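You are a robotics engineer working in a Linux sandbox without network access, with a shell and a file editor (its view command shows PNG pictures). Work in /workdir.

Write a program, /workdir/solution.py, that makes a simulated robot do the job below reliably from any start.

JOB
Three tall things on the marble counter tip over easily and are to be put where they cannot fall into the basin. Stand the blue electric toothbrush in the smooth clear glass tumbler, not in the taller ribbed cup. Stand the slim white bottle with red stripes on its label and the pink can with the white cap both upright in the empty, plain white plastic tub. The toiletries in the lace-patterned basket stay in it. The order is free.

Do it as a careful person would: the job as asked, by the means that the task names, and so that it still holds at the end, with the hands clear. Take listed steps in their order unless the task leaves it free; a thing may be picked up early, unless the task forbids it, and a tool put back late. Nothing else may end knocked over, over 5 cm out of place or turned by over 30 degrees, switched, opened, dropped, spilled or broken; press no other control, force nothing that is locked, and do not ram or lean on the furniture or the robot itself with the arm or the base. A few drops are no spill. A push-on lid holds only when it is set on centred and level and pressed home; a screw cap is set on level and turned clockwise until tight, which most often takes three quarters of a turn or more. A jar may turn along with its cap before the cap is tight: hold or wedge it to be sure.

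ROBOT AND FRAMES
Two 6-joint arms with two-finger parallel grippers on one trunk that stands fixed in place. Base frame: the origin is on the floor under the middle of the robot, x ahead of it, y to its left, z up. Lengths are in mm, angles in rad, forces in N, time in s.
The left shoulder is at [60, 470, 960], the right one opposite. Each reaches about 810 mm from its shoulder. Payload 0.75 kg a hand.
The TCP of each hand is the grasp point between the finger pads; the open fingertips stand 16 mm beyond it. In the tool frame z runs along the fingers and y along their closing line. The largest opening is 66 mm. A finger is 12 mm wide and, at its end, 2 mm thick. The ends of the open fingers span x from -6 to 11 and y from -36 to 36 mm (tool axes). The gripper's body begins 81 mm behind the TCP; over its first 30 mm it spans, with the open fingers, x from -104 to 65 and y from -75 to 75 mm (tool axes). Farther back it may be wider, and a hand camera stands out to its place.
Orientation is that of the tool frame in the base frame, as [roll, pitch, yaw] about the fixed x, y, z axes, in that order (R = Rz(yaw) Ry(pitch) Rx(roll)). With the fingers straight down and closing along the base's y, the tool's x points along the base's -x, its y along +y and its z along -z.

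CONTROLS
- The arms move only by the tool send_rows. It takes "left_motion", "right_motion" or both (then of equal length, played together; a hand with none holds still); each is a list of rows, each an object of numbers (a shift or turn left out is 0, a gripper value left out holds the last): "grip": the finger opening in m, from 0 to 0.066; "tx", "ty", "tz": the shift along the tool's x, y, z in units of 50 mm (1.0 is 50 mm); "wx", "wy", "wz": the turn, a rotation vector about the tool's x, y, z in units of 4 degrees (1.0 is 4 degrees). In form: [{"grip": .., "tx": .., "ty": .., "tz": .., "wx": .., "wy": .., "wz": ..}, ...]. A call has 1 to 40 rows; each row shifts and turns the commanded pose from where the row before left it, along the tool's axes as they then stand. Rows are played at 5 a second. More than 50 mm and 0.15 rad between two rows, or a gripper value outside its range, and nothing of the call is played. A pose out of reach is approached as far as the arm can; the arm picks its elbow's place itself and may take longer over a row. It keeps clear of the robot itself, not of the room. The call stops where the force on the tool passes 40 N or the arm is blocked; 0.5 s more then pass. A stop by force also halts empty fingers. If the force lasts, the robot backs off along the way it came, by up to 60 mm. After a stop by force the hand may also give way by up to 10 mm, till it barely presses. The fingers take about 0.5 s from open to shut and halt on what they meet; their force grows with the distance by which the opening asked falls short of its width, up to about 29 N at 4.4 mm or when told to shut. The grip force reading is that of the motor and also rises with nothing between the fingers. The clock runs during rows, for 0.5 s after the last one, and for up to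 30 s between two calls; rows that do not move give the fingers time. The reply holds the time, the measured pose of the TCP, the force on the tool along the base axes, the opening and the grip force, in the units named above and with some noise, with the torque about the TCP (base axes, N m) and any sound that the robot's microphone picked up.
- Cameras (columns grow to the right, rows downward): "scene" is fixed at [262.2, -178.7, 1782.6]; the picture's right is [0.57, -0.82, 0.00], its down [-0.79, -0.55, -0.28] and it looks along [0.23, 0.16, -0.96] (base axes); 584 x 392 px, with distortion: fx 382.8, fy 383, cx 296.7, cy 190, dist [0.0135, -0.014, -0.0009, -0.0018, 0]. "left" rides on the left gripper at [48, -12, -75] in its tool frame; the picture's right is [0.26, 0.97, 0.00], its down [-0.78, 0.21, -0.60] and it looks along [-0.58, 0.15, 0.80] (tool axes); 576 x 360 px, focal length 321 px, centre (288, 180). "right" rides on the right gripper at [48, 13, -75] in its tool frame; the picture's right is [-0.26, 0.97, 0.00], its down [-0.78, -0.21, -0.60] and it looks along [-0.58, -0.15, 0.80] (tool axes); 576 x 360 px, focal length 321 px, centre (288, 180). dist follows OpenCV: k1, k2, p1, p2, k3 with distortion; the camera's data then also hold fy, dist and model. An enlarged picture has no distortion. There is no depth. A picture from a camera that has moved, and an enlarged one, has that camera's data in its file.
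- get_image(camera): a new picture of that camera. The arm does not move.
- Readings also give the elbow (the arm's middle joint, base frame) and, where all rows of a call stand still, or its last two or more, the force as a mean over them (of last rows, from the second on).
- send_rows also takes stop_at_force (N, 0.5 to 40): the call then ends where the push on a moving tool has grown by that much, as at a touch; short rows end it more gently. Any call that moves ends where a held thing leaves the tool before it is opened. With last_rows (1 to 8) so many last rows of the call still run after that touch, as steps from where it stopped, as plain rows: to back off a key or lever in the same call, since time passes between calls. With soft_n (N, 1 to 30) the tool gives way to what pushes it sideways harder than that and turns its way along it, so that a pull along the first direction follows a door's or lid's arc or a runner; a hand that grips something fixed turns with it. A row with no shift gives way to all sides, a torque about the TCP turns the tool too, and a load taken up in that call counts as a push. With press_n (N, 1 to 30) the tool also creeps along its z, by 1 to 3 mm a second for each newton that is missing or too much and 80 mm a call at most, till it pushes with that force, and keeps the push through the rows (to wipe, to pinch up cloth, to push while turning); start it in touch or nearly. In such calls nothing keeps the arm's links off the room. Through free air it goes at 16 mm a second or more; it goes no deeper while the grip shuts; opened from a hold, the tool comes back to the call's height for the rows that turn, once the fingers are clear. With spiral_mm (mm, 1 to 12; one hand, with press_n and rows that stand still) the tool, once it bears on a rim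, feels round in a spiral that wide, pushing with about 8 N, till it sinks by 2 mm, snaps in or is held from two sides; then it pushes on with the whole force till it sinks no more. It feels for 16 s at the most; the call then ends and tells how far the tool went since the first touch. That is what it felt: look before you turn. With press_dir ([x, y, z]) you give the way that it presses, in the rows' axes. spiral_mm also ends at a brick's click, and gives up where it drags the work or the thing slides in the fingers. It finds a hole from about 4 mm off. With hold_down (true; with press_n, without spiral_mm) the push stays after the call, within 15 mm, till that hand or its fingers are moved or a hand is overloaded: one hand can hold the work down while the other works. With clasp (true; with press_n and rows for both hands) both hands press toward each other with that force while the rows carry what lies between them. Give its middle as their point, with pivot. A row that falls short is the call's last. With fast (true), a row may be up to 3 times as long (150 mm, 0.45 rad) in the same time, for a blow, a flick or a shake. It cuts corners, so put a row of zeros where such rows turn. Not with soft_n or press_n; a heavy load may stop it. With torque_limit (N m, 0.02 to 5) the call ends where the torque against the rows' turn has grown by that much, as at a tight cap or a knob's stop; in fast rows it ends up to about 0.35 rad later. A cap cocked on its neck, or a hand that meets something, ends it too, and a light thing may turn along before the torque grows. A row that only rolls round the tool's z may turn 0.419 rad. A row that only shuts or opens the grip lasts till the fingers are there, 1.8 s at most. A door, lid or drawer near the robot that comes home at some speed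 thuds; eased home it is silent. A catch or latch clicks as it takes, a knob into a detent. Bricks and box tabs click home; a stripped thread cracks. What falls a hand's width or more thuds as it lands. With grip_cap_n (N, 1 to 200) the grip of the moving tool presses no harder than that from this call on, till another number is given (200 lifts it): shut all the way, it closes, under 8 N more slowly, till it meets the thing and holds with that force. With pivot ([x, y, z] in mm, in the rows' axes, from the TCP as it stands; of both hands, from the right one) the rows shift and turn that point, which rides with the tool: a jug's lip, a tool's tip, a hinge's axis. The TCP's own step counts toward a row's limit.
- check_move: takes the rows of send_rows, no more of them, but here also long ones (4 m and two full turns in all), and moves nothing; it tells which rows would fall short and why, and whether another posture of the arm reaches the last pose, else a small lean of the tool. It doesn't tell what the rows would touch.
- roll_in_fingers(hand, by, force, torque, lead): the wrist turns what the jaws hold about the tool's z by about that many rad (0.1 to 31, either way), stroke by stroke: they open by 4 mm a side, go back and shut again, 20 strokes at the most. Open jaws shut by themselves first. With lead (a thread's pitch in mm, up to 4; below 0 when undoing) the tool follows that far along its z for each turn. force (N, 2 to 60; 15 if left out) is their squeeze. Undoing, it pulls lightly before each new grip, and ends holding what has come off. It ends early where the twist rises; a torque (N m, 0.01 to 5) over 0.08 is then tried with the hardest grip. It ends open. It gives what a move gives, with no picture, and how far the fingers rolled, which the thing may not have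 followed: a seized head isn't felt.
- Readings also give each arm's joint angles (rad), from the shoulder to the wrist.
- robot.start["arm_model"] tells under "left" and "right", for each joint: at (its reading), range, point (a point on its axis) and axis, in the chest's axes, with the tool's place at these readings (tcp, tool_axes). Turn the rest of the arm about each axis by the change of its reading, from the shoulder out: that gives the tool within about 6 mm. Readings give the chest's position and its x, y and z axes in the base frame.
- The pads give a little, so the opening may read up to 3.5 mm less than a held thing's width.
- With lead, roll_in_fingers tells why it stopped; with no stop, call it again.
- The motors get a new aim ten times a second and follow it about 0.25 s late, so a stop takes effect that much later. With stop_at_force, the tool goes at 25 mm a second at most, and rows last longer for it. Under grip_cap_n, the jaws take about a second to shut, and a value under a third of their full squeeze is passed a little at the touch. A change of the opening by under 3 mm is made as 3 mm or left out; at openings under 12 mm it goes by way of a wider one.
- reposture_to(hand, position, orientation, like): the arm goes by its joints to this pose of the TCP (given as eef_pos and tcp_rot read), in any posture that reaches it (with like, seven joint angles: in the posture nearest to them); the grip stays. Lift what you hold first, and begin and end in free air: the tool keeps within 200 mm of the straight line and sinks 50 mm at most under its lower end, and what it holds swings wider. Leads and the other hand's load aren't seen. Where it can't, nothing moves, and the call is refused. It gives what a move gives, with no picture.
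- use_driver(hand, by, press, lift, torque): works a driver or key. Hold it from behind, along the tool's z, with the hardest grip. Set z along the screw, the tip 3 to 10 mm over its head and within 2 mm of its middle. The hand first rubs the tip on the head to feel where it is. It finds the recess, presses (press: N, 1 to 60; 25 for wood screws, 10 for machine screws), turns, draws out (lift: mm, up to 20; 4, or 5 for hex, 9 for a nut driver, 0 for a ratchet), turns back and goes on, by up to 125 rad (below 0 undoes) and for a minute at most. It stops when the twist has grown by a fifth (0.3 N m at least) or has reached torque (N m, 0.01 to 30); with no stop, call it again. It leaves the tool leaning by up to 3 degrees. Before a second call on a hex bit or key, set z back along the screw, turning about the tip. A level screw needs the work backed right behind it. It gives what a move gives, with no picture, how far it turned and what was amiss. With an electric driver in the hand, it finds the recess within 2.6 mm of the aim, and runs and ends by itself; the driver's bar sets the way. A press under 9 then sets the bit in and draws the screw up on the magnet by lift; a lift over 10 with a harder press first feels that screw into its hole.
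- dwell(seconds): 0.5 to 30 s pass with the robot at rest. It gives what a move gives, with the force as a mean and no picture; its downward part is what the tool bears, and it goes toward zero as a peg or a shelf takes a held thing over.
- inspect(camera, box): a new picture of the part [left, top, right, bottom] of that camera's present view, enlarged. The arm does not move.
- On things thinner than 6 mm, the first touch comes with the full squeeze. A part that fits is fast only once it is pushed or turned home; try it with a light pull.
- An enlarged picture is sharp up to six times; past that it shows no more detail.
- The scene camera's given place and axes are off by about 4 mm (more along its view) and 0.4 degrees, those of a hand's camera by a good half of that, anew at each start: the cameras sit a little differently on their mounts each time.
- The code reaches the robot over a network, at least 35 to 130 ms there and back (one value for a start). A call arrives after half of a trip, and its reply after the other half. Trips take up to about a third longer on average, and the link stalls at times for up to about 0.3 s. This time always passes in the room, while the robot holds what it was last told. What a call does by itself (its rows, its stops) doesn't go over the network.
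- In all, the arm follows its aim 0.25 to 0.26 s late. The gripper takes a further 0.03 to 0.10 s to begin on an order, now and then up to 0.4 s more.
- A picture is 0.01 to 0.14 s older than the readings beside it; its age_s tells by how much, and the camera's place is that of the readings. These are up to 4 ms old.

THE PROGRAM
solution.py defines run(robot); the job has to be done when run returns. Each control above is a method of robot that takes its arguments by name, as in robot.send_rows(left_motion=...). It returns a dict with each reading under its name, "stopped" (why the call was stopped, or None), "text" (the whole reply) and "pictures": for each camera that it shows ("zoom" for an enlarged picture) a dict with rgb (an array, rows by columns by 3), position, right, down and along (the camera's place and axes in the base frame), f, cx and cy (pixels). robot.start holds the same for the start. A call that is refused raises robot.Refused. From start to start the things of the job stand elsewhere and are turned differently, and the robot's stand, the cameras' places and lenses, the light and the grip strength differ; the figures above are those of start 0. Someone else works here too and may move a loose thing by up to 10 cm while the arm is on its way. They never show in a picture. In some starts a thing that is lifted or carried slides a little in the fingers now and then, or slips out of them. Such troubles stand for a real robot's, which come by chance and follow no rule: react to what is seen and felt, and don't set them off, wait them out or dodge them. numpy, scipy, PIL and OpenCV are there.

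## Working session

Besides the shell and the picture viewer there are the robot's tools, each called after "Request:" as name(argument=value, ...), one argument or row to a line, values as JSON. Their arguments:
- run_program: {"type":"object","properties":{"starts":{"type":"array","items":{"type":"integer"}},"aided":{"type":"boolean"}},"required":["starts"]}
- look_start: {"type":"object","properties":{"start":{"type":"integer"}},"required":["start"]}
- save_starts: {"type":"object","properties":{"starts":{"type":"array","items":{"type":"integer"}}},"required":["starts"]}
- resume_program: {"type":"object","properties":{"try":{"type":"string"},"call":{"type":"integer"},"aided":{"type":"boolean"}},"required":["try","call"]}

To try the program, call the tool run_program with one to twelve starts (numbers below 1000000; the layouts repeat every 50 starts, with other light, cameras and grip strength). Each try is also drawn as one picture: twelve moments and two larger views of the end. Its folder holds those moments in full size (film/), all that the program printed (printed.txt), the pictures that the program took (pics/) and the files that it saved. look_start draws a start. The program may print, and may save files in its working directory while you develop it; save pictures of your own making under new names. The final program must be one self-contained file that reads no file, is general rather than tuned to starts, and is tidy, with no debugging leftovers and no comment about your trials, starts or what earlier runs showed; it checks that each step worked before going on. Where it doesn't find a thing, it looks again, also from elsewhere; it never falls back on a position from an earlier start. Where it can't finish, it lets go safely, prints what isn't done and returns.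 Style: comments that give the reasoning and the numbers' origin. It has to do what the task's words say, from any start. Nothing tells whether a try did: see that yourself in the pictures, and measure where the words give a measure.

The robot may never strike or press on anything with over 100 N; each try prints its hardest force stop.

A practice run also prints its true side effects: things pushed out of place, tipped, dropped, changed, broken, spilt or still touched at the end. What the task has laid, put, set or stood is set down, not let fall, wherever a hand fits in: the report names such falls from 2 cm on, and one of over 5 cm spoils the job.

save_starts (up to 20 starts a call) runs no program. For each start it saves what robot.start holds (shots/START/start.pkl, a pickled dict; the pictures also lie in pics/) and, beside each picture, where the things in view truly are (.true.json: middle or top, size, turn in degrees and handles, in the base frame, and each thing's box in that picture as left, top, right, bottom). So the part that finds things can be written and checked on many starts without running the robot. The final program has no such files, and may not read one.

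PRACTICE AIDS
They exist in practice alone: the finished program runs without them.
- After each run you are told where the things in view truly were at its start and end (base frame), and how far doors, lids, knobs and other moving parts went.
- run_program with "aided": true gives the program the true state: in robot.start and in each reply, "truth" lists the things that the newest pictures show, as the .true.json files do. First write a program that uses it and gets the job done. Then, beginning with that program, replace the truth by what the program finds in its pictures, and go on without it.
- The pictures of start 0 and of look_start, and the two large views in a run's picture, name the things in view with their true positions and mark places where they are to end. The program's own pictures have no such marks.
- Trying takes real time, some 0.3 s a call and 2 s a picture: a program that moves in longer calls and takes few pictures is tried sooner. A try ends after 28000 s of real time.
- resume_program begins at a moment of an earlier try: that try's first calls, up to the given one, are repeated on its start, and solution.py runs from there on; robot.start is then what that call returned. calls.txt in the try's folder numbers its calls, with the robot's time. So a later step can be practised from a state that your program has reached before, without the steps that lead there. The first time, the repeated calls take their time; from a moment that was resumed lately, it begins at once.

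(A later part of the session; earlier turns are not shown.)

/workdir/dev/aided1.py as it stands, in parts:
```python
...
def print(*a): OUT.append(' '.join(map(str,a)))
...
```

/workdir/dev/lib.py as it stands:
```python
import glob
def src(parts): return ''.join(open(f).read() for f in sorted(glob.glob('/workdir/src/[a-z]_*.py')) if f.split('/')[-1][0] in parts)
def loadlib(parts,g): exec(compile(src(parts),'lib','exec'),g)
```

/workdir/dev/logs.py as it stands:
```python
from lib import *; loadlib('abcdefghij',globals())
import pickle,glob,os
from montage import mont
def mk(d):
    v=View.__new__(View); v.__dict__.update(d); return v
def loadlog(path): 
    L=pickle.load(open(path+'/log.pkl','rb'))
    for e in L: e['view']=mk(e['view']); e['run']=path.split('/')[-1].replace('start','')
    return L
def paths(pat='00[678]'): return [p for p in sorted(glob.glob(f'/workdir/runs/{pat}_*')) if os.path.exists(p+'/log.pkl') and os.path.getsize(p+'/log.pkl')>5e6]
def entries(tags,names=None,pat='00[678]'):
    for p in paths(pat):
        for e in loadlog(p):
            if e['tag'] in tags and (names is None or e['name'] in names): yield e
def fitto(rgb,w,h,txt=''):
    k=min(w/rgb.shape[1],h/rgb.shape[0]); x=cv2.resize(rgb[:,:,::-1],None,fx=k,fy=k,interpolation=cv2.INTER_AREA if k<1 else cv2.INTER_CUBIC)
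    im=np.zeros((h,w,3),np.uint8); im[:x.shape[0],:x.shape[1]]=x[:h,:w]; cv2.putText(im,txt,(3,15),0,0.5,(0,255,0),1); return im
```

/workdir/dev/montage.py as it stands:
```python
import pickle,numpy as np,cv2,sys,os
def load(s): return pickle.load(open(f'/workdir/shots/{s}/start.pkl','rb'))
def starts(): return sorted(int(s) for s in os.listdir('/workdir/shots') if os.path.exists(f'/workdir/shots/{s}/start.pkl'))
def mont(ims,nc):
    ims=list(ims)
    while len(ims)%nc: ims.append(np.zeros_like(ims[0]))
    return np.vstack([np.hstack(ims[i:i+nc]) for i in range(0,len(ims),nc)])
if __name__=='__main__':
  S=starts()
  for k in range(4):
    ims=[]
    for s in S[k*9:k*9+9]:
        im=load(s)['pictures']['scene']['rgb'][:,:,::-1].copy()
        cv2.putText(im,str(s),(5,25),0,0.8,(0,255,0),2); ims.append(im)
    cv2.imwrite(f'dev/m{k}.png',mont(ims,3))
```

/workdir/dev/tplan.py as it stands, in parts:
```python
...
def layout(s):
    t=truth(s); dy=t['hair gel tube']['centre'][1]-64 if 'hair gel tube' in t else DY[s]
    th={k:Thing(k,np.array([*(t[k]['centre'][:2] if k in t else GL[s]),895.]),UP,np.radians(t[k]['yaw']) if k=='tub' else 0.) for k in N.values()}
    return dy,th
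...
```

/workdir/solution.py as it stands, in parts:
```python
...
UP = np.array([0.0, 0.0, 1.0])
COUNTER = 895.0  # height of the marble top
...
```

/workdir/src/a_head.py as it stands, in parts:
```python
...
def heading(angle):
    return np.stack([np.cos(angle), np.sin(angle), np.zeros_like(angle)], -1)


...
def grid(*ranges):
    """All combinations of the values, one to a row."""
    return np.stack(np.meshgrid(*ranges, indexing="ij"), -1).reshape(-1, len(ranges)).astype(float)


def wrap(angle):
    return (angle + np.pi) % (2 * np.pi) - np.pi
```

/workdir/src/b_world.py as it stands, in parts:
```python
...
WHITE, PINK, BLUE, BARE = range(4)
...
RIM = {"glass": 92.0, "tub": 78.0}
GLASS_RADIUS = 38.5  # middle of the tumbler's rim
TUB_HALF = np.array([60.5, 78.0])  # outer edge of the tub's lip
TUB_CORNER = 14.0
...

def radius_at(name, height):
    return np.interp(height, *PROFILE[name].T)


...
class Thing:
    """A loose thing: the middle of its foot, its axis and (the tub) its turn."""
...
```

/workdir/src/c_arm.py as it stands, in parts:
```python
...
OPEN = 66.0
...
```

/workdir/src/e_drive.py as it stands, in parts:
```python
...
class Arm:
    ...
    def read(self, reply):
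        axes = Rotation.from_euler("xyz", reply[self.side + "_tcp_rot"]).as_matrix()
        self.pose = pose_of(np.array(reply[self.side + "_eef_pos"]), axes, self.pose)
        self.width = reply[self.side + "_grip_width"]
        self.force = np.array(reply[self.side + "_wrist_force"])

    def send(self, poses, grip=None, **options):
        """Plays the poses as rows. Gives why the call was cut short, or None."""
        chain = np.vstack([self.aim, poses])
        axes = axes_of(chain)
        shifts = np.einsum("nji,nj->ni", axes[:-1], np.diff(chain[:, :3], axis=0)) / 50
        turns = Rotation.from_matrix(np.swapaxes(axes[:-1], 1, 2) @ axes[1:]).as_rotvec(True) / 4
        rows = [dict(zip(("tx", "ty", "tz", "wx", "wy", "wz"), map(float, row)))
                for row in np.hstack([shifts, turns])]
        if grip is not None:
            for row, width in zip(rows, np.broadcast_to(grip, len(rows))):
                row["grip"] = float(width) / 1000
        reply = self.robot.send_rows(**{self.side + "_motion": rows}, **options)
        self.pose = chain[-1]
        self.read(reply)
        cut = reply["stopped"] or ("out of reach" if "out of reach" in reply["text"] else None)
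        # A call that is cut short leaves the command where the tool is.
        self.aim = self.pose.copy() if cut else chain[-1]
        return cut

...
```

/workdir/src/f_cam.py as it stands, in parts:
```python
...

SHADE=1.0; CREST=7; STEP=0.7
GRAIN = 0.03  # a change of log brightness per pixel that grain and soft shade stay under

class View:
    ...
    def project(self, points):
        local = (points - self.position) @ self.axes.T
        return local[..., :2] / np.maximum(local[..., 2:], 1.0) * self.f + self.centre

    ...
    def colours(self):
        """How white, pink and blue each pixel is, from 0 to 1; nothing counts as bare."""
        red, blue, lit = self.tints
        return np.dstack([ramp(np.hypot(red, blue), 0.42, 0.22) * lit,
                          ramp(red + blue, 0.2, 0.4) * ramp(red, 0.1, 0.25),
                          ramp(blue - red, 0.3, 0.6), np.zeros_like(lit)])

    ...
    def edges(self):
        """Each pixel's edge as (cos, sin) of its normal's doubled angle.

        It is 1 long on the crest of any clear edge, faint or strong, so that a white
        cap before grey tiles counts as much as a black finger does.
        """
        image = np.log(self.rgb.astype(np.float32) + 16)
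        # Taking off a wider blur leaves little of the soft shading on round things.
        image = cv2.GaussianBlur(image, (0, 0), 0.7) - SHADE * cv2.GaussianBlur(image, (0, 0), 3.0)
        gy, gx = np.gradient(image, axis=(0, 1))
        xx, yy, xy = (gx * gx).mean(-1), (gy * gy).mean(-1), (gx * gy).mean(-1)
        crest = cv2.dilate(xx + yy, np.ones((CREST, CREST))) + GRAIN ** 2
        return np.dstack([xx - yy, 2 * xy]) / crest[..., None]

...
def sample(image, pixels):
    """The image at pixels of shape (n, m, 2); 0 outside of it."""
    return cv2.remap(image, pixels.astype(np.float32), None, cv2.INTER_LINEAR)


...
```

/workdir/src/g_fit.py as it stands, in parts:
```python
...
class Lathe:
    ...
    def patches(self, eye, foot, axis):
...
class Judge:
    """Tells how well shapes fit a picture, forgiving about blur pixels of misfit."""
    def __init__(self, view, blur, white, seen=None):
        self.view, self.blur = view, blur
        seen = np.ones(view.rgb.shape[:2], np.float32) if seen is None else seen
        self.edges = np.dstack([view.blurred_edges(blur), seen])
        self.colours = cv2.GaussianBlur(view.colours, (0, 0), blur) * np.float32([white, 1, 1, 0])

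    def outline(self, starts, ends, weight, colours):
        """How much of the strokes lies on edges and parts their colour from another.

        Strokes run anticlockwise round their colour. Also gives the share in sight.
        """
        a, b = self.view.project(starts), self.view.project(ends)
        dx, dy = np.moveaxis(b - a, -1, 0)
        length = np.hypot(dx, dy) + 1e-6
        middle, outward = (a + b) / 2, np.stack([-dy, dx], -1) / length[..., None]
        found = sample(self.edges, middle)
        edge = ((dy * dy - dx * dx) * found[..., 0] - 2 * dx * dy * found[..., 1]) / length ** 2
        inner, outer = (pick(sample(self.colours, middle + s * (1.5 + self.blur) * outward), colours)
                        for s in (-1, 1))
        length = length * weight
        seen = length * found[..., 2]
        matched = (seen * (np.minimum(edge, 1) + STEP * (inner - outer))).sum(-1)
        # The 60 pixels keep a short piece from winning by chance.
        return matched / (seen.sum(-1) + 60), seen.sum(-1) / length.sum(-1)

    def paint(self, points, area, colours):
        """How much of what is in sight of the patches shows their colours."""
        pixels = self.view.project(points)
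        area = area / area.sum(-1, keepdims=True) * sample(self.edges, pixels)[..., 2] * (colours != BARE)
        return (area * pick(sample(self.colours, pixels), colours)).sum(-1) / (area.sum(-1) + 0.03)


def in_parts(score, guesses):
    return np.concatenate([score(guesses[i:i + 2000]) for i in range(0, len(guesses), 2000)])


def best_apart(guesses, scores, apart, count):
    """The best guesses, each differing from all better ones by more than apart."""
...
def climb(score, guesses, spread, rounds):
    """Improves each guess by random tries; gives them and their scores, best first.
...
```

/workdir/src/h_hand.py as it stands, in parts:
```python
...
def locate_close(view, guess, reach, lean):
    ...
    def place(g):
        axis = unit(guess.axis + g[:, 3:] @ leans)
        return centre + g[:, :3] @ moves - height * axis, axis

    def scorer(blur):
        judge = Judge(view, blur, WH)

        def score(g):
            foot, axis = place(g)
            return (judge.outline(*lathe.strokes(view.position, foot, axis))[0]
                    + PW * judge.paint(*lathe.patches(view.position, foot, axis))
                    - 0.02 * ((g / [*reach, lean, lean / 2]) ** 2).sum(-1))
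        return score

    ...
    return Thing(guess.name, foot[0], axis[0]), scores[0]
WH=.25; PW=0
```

View /workdir/dev/m0.png

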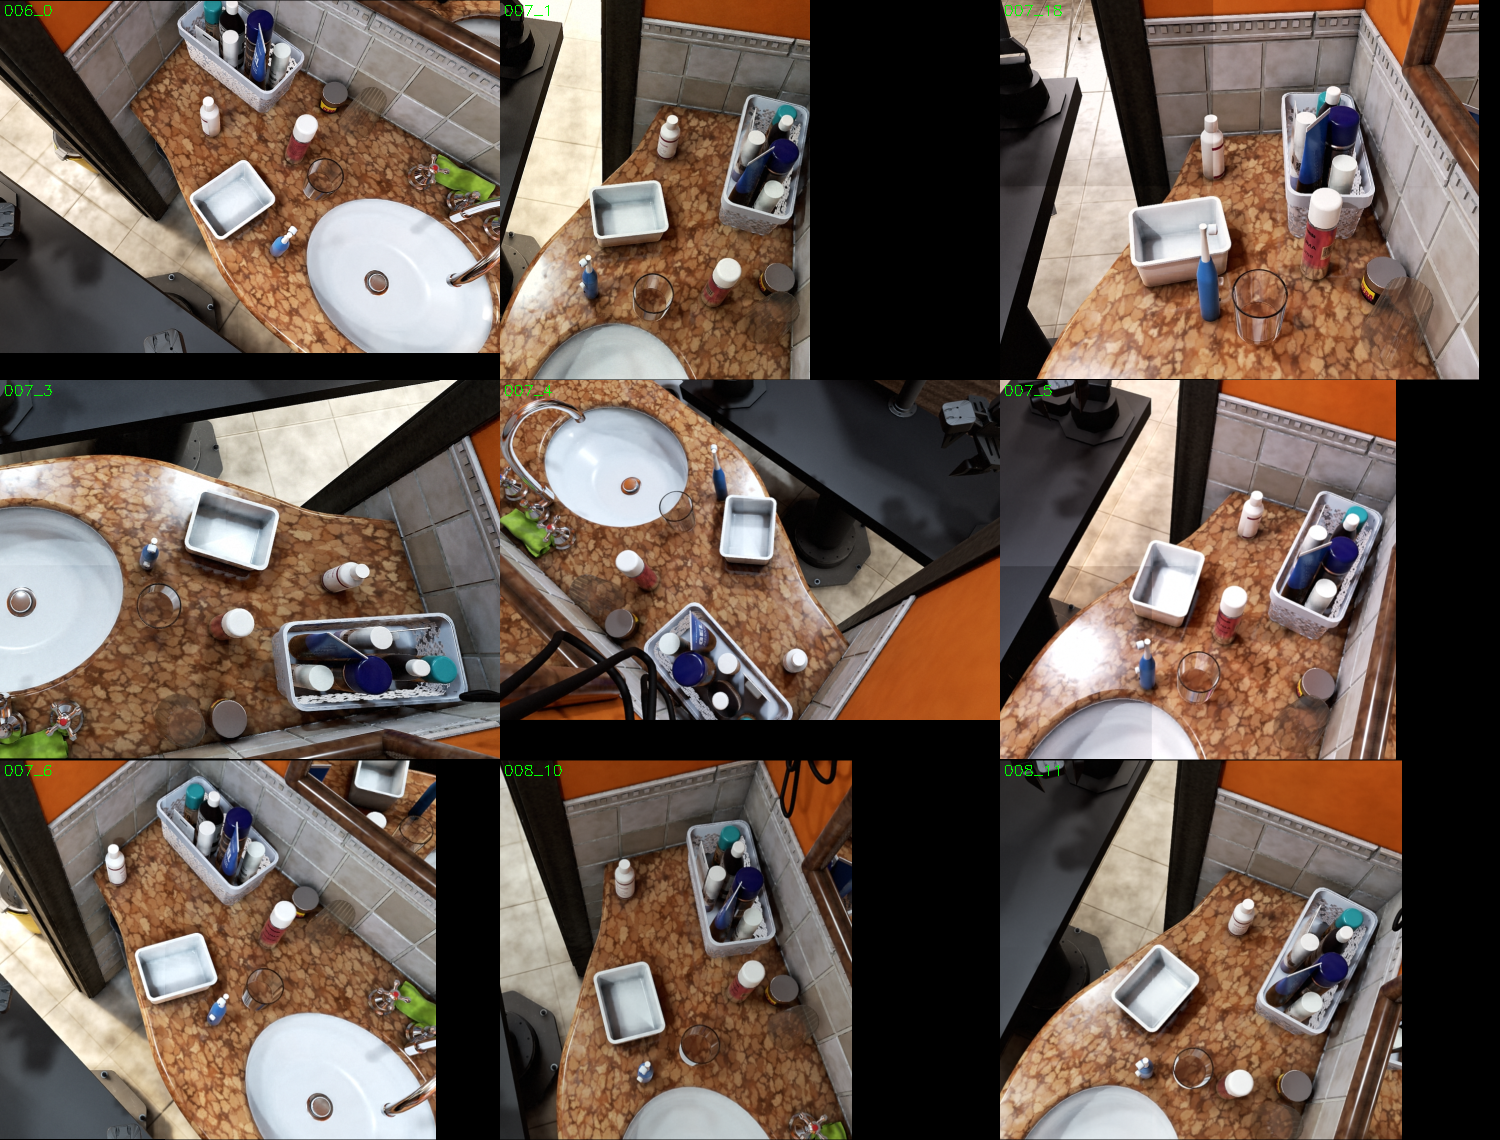

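View /workdir/dev/m1.png

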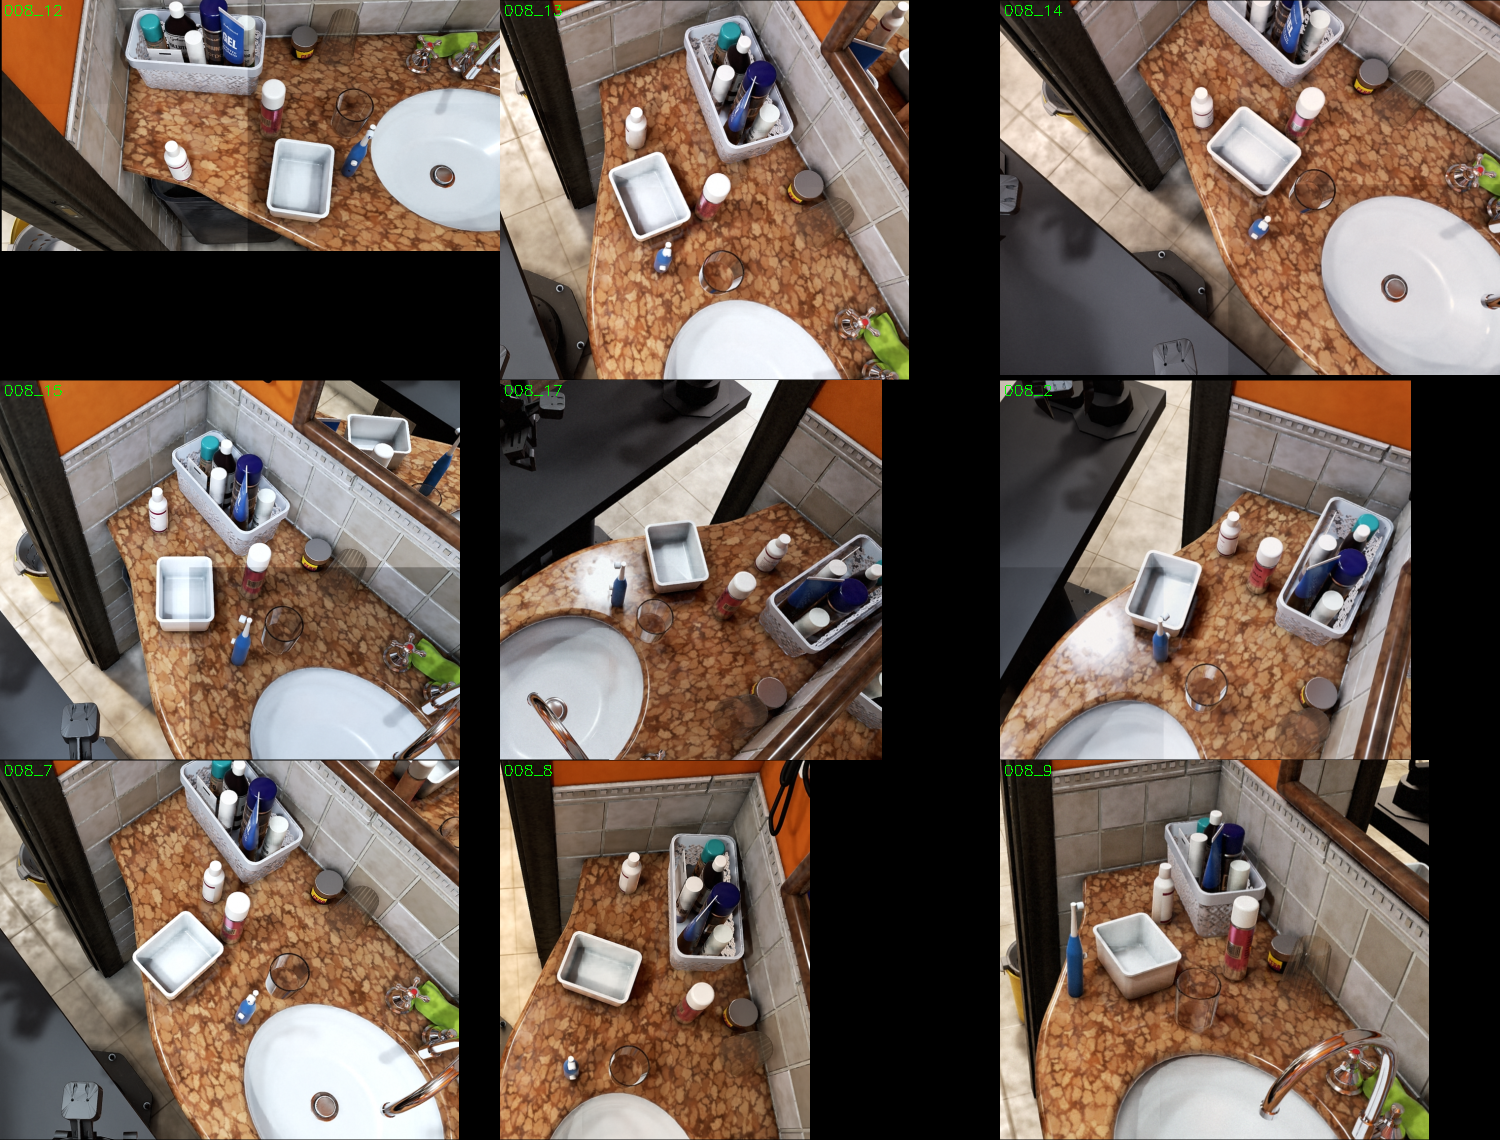

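```bash
cd /workdir; 
python - <<'E'
import re
p='src/f_cam.py'; s=open(p).read()
s=s.replace("SHADE=1.0; CREST=7; STEP=0.7\n","").replace("- SHADE * cv2","- cv2").replace("(CREST, CREST)","(7, 7)")
open(p,'w').write(s)
p='src/g_fit.py'; s=open(p).read()
s=s.replace("STEP * (inner","0.7 * (inner")
s=s.replace("""        self.colours = cv2.GaussianBlur(view.colours, (0, 0), blur) * np.float32([white, 1, 1, 0])
""","""        self.colours = cv2.GaussianBlur(view.colours, (0, 0), blur)
        self.colours[..., WHITE] *= white  # much is white here, so that tells less
""")
s=s.rstrip('\n')+'\n\n\n'
open(p,'w').write(s)
p='src/h_hand.py'; s=open(p).read()
s=s.replace("WH=.25; PW=0","\n\n").replace("blur, WH)","blur, white=0.25)").replace("                    + PW * judge.paint(*lathe.patches(view.position, foot, axis))\n","")
open(p,'w').write(s)
p='src/e_drive.py'; s=open(p).read()
s=s.replace('row["grip"] = float(width) / 1000','row["grip"] = float(np.clip(width, 0, OPEN)) / 1000')
open(p,'w').write(s)
E
cat > src/i_scene.py <<'E'
# ---------------------------------------------------------------------------
# Finding the room and the things in the scene camera's picture
# ---------------------------------------------------------------------------

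def rounded_box(half, corner, step):
    """Points round a rectangle with round corners, about step apart, anticlockwise."""
    angles = np.radians(np.arange(16) // 4 * 90 + np.arange(16) % 4 * 30)
    signs = np.repeat([(1, 1), (-1, 1), (-1, -1), (1, -1)], 4, 0)
    knots = signs * (np.asarray(half) - corner) + corner * heading(angles)[:, :2]
    knots = np.vstack([knots, knots[:1]])
    way = np.concatenate([[0], np.cumsum(np.linalg.norm(np.diff(knots, axis=0), axis=1))])
    marks = np.linspace(0, way[-1], int(way[-1] / step) + 1)
    return np.column_stack([np.interp(marks, way, c) for c in knots.T])


def placed(outline, spots, height):
    """An outline (k, 2) set at each (x, y, yaw), at a height over the counter."""
    along, across = heading(spots[:, 2:3]), heading(spots[:, 2:3] + np.pi / 2)
    middle = spots[:, None] * [1, 1, 0] + (COUNTER + height) * UP
    return middle + outline[:, :1] * along + outline[:, 1:] * across


def marble_depth(points):
    """How far points (in the room's own place) lie inside the marble's edges."""
    p = points[..., None, :2] - MARBLE_EDGE[:-1]
    side = np.diff(MARBLE_EDGE, axis=0)
    share = np.clip((p * side).sum(-1) / (side * side).sum(-1), 0, 1)
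    to_edge = np.linalg.norm(p - share[..., None] * side, axis=-1).min(-1)
    front = np.interp(points[..., 1], *MARBLE_EDGE[:1:-1, ::-1].T)
    inside = (points[..., 0] > front) & (points[..., :2] < MARBLE_EDGE[1]).all(-1)
    to_basin = (np.linalg.norm((points[..., :2] - BASIN) / BASIN_HALF, axis=-1) - 1) * BASIN_HALF.mean()
    return np.minimum(np.where(inside, to_edge, -to_edge), to_basin)


def find_shift(view):
    """The room's shift against the robot: that which lays the marble's edges on theirs."""
    points = grid(np.arange(220, 870, 7), np.arange(-480, 345, 7), [COUNTER])
    depth = marble_depth(points)
    points, sign = points[np.abs(depth) < 14], np.sign(depth[np.abs(depth) < 14])
    marble = cv2.GaussianBlur(view.marble, (0, 0), 2) - np.float32(0.5)

    def score(shifts):
        return sample(marble, view.project(points + np.pad(shifts, [(0, 0), (0, 1)])[:, None])) @ sign

    shifts = grid(np.arange(-80, 81, 8), np.arange(-200, 201, 8))
    return climb(score, best_apart(shifts, score(shifts), 20, 3), [4, 4], 5)[0][0]


def hull_mask(view, outlines):
    """1 where the picture shows any of the bodies, each given by points round it."""
    mask = np.zeros(view.rgb.shape[:2], np.float32)
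    for points in outlines:
        pixels = np.clip(view.project(points.reshape(-1, 3)), -9999, 9999).astype(np.int32)
        cv2.fillConvexPoly(mask, cv2.convexHull(pixels), 1)
    return mask


def prism_points(solid):
    x, y, top, hx, hy, yaw, radius, wall = solid
    ring = rounded_box(np.array([hx, hy]) + radius + wall, radius + wall, 10)
    return np.vstack([placed(ring, np.array([[x, y, yaw]]), h) for h in (0, top - COUNTER)])


LIP = rounded_box(TUB_HALF, TUB_CORNER, 9)
INNER_LIP = rounded_box(TUB_HALF - 7.5, TUB_CORNER - 6, 9)


def find_tub(view, places, seen=None):
    """The tub at one of the places: a white lip with an edge on either side. With its score."""
    inside = np.vstack([(LIP[::2] * 0.95), LIP[::4] * 0.6])

    def scorer(blur):
        judge = Judge(view, blur, 1.0, seen)

        def score(spots):
            total = 0.4 * judge.paint(placed(inside, spots, RIM["tub"]), np.ones((1, len(inside))),
                                      np.full(len(inside), WHITE))
            for ring, colour, weight in ((LIP, WHITE, 0.5), (INNER_LIP, BARE, 0.3)):
                points = placed(ring, spots, RIM["tub"])
                total += weight * judge.outline(points[:, :-1], points[:, 1:], 1.0, np.full(len(ring) - 1, colour))[0]
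            return total
        return score

    mm = view.f / np.linalg.norm(view.position - places.mean(0))
    spots = np.vstack([places * [1, 1, 0] + yaw * UP for yaw in np.radians(np.arange(0, 180, 12))])
    rough = scorer(5 * mm)
    spots = best_apart(spots, in_parts(rough, spots), [15, 15, 0.4], 8)
    spots, _ = climb(scorer(2 * mm), spots, [4, 4, 0.08], 5)
    spots, scores = climb(scorer(0.8), spots[:3], [1.5, 1.5, 0.02], 8)
    return Thing("tub", np.array([*spots[0, :2], COUNTER]), UP, spots[0, 2]), scores[0]
E
python - <<'E'
p='/workdir/src/b_world.py'; s=open(p).read()
s=s.replace('''

def radius_at(''','''# The marble's edge along the back wall, the side wall and the front, and the basin in it.
# Like the fixtures below, they are given for the room in its middle place.
MARBLE_EDGE = np.array([(843, -700), (843, 319), (500, 319), (487, 270), (458, 180), (432, 130),
                        (400, 85), (352, 0), (298, -100), (262, -200), (249, -300), (246, -700)])
BASIN, BASIN_HALF = np.array([509.0, -466.0]), np.array([174.0, 223.0])


def radius_at(''',1)
open(p,'w').write(s)
E
cd dev; cat > cache_scene.py <<'E'
from logs import *
import sys
E=[dict(e,view={k:e['view'].__dict__[k] for k in('rgb','position','axes','f','centre','size')}) for e in entries(['survey','pre_scene','hover_scene'])]
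pickle.dump(E,open('/tmp/scene.pkl','wb')); print(len(E))
E
python cache_scene.py; cat > t1.py <<'E'
from logs import *
import time
from tplan import layout
E=[e for e in pickle.load(open('/tmp/scene.pkl','rb')) if e['tag']=='survey']
last=None
for e in E:
    if e['run']==last: continue
    last=e['run']; v=mk(e['view']); t0=time.time(); sh=find_shift(v); t1=time.time()
    P=grid(np.arange(250,840,10),np.arange(-450,450,10),[COUNTER]); P=P[marble_depth(P-[*sh,0])>20]
    t,q=find_tub(v,P); T=e['truth']['tub']
    print(e['run'],v.rgb.shape,round(v.f),sh.round(),layout(int(e['run'][4:]))[0],'%.1f %.1f'%(t1-t0,time.time()-t1),'q%.2f'%q,(t.foot[:2]-T['centre'][:2]).round(1),round(np.degrees(wrap(2*(t.yaw-np.radians(T['yaw'])))/2),1))
E
python t1.py
```

```text
191
006_0 (754, 1068, 3) 822 [ 2. -3.] 0.0 0.2 1.0 q0.81 [ 0.8 -2.5] 0.3
007_1 (761, 621, 3) 1073 [ 3. -3.] 0.0 0.1 1.0 q0.72 [-2.5 -0.3] 0.7
007_18 (761, 959, 3) 941 [  12. -104.] -100.0 0.2 1.0 q0.68 [ 5.  -1.6] -0.5
007_3 (750, 990, 3) 1119 [  7. -10.] 0.0 0.2 1.1 q0.69 [ 3.2 -7.8] -0.5
007_4 (759, 1115, 3) 842 [  2. -41.] -50.0 0.2 1.0 q0.71 [-0.   0.1] -0.2
007_5 (761, 793, 3) 1101 [-6.  6.] 0.0 0.1 1.0 q0.65 [-7.5  4.5] -0.5
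007_6 (771, 885, 3) 1018 [-2. 51.] 50.0 0.2 1.0 q0.72 [-5.6  0.6] -0.0
008_10 (771, 714, 3) 1061 [   2. -103.] -100.0 0.1 0.9 q0.75 [-4.2 -6.2] 0.3
008_11 (771, 816, 3) 1060 [ 11. -47.] -50.0 0.2 0.9 q0.71 [8.5 0. ] 0.1
008_12 (580, 1155, 3) 991 [  6. -41.] -50.0 0.1 1.0 q0.76 [6.6 1.8] 0.0
008_13 (771, 830, 3) 1060 [-7. 42.] 50 0.2 1.0 q0.74 [-11.1  -4.8] -0.6
008_14 (758, 1012, 3) 867 [-1. -1.] 0 0.2 1.1 q0.76 [-1.1  0.4] 0.2
008_15 (771, 934, 3) 1060 [0. 7.] 0 0.2 1.0 q0.70 [-2.8  8. ] -0.3
008_17 (759, 762, 3) 947 [11. -1.] 0.0 0.1 1.0 q0.68 [ 6.4 -0.2] -0.3
008_2 (771, 833, 3) 1061 [2. 1.] 0.0 0.2 1.0 q0.67 [-0.9  2.7] 0.0
008_7 (771, 931, 3) 1060 [ 9. 47.] 0 0.2 1.1 q0.69 [ 8.8 -1. ] 0.3
008_8 (771, 628, 3) 1061 [ 1. -0.] 0 0.2 1.0 q0.72 [-2.2  3.2] -0.5
008_9 (755, 853, 3) 1242 [-8. -4.] 0 0.2 1.0 q0.71 [-7.2  5. ] 0.5
```

```bash
cd /workdir/dev; cat > t2.py <<'E'
from logs import *
E=[e for e in pickle.load(open('/tmp/scene.pkl','rb')) if e['tag']=='survey']
last=None; ims=[]
for i,e in enumerate(E):
    if e['run']==last: continue
    last=e['run']; v=mk(e['view']); T=e['truth']['glass']
    c=v.project(np.array([*T['centre'][:2],960.])).astype(int)
    ims.append(fitto(cv2.getRectSubPix(v.rgb,(170,170),tuple(c.astype(float))),255,255,e['run']))
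cv2.imwrite('m0.png',mont(ims,6))
E
python t2.py
```

```text
(no output)
```

View /workdir/dev/m0.png

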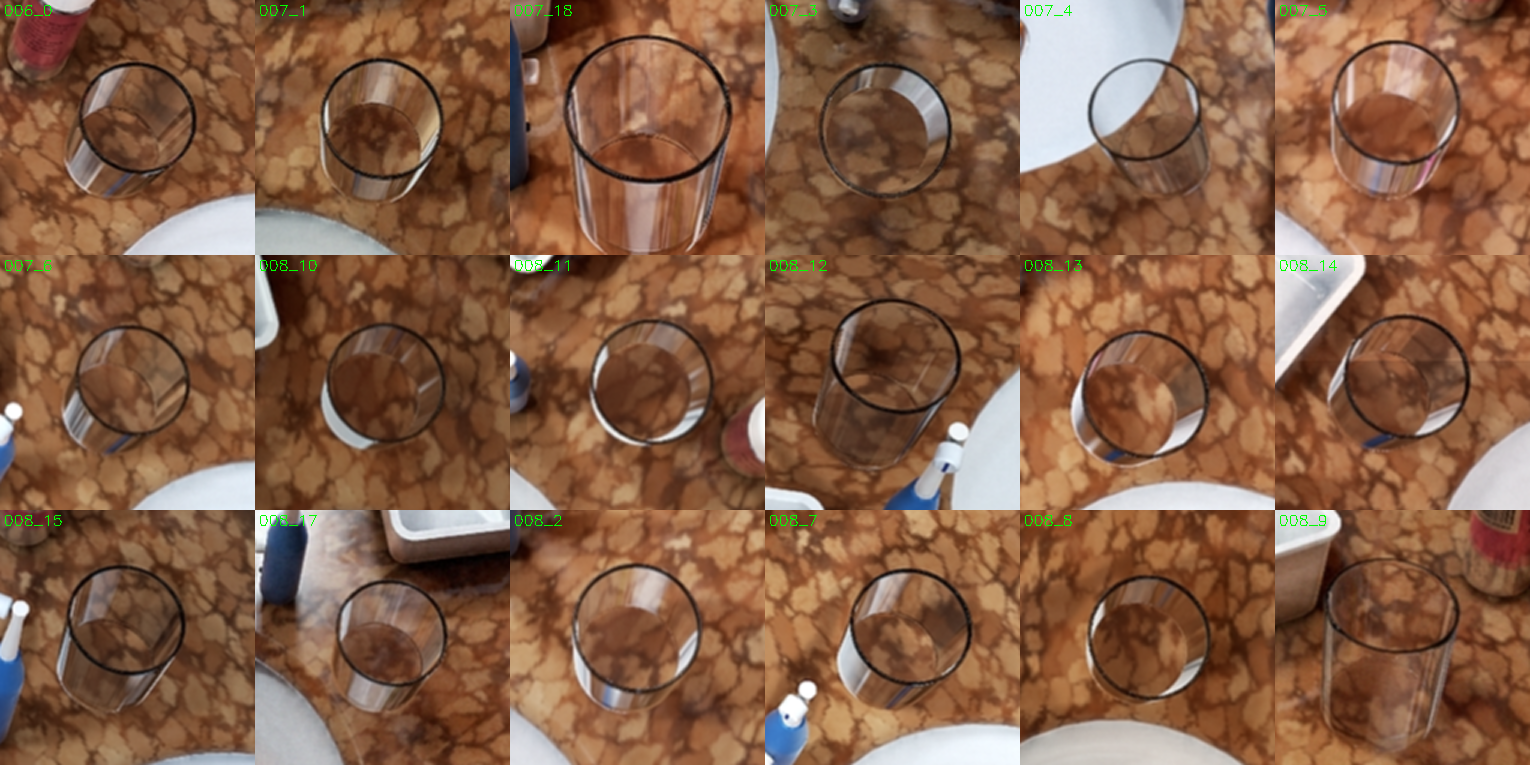

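```bash
cd /workdir; cat >> src/i_scene.py <<'E'


RING = heading(np.linspace(0, 2 * np.pi, 48, endpoint=False))


def find_glass(view, places, seen=None):
    """The tumbler at one of the places, with its score: its rim is a thin dark ring.

    The ribbed cup's rim is not dark, nor is it at this height or of this size.
    """
    light = np.log(view.rgb[..., 0].astype(np.float32) + 16)  # the marble is lightest in red
    seen = np.ones_like(light) if seen is None else seen
    image = np.dstack([cv2.GaussianBlur(light, (0, 0), 0.8), seen])

    def score(spots):
        middle = np.pad(spots, [(0, 0), (0, 1)], constant_values=COUNTER + RIM["glass"])[:, None]
        inner, ring, outer = (sample(image, view.project(middle + (GLASS_RADIUS + d) * RING))
                              for d in (-3.5, 0, 3.5))
        darker = np.minimum(inner, outer) - ring
        return (np.clip(darker[..., 0] / 0.25, -1, 1) * ring[..., 1]).sum(-1) / (ring[..., 1].sum(-1) + 5)

    # The ring is 3 mm wide, so the search goes in steps of 2.5.
    spots = (places[:, None, :2] + grid(*[np.arange(-3.75, 4, 2.5)] * 2)).reshape(-1, 2)
    spots, scores = climb(score, best_apart(spots, in_parts(score, spots), 10, 3), [1, 1], 5)
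    return Thing("glass", np.array([*spots[0], COUNTER]), UP), scores
E
cd dev; cat > t1.py <<'E'
from logs import *
import time
E=[e for e in pickle.load(open('/tmp/scene.pkl','rb')) if e['tag']=='survey']
last=None
for e in E:
    v=mk(e['view']); t0=time.time(); 
    if e['run']!=last: sh=find_shift(v); print('\n',e['run'].ljust(7),end='')
    last=e['run']; t1=time.time()
    P=grid(np.arange(250,840,10),np.arange(-450,450,10),[COUNTER]); P=P[marble_depth(P-[*sh,0])>20]
    t,q=find_glass(v,P); T=e['truth']['glass']
    print('| %.2f %.2f'%(q[0],q[1]),'%3.0f %3.0f'%tuple(t.foot[:2]-T['centre'][:2]),end='')
print(time.time()-t1)
E
python t1.py
```

```text
 006_0  | 0.90 0.12  -0  -1| 0.90 0.12  -0  -1| 0.90 0.12   0  -1| 0.84 0.12  -0  -1
 007_1  | 0.87 0.20  -3  -1| 0.88 0.20  -3  -1| 0.88 0.21  -3  -1| 0.69 0.19  -3  -1
 007_18 | 0.91 0.14   3  -5| 0.91 0.15   3  -5| 0.91 0.13   3  -5| 0.91 0.13   3  -5| 0.77 0.15   3  -5
 007_3  | 0.88 0.10   2  -7| 0.89 0.14   2  -7| 0.89 0.10   2  -7| 0.87 0.11   2  -7
 007_4  | 0.85 0.09  -4   0| 0.51 0.09  -4   0| 0.51 0.11  -4   0| 0.51 0.11  -4   0
 007_5  | 0.86 0.03  -9   5| 0.86 0.05  -9   5| 0.86 0.05  -9   5| 0.72 0.06  -9   5
 007_6  | 0.90 0.08  -5  -2| 0.90 0.09  -5  -2| 0.90 0.09  -5  -2| 0.90 0.09  -5  -2| 0.73 0.09  -4  -2
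 008_10 | 0.85 0.17  -2  -3| 0.85 0.18  -2  -3| 0.76 0.19  -2  -3| 0.75 0.18  -2  -3
 008_11 | 0.70 0.17   7   2| 0.70 0.17   7   2| 0.74 0.17   7   2| 0.70 0.17   7   2
 008_12 | 0.91 0.07   5   4| 0.66 0.07   5   5| 0.68 0.07   5   5| 0.68 0.07   5   5
 008_13 | 0.85 0.15 -10  -8| 0.78 0.15 -10  -7| 0.78 0.16 -10  -7| 0.78 0.15 -10  -7
 008_14 | 0.85 0.13  -3   2| 0.88 0.11  -3   2| 0.88 0.11  -3   2| 0.78 0.11  -3   2
 008_15 | 0.91 0.09  -3   6| 0.87 0.10  -2   6| 0.87 0.09  -2   6| 0.87 0.09  -2   6
 008_17 | 0.88 0.23   5  -1| 0.66 0.18   4  -1| 0.66 0.19   4  -1| 0.65 0.24   4  -1
 008_2  | 0.88 0.05  -2  -0| 0.72 0.04  -2  -0| 0.71 0.04  -2  -0| 0.71 0.09  -2  -0
 008_7  | 0.91 0.20   4  -4| 0.81 0.20   5  -5| 0.81 0.20   5  -5| 0.81 0.20   5  -4
 008_8  | 0.87 0.13  -2  -3| 0.88 0.17  -2  -3| 0.80 0.18  -2  -2| 0.80 0.19  -2  -2| 0.80 0.16  -2  -2
 008_9  | 0.67 0.06  -9   4| 0.67 0.07  -9   4| 0.65 0.06  -9   4| 0.67 0.10  -9   4| 0.55 0.10  -9   40.25609898567199707
```

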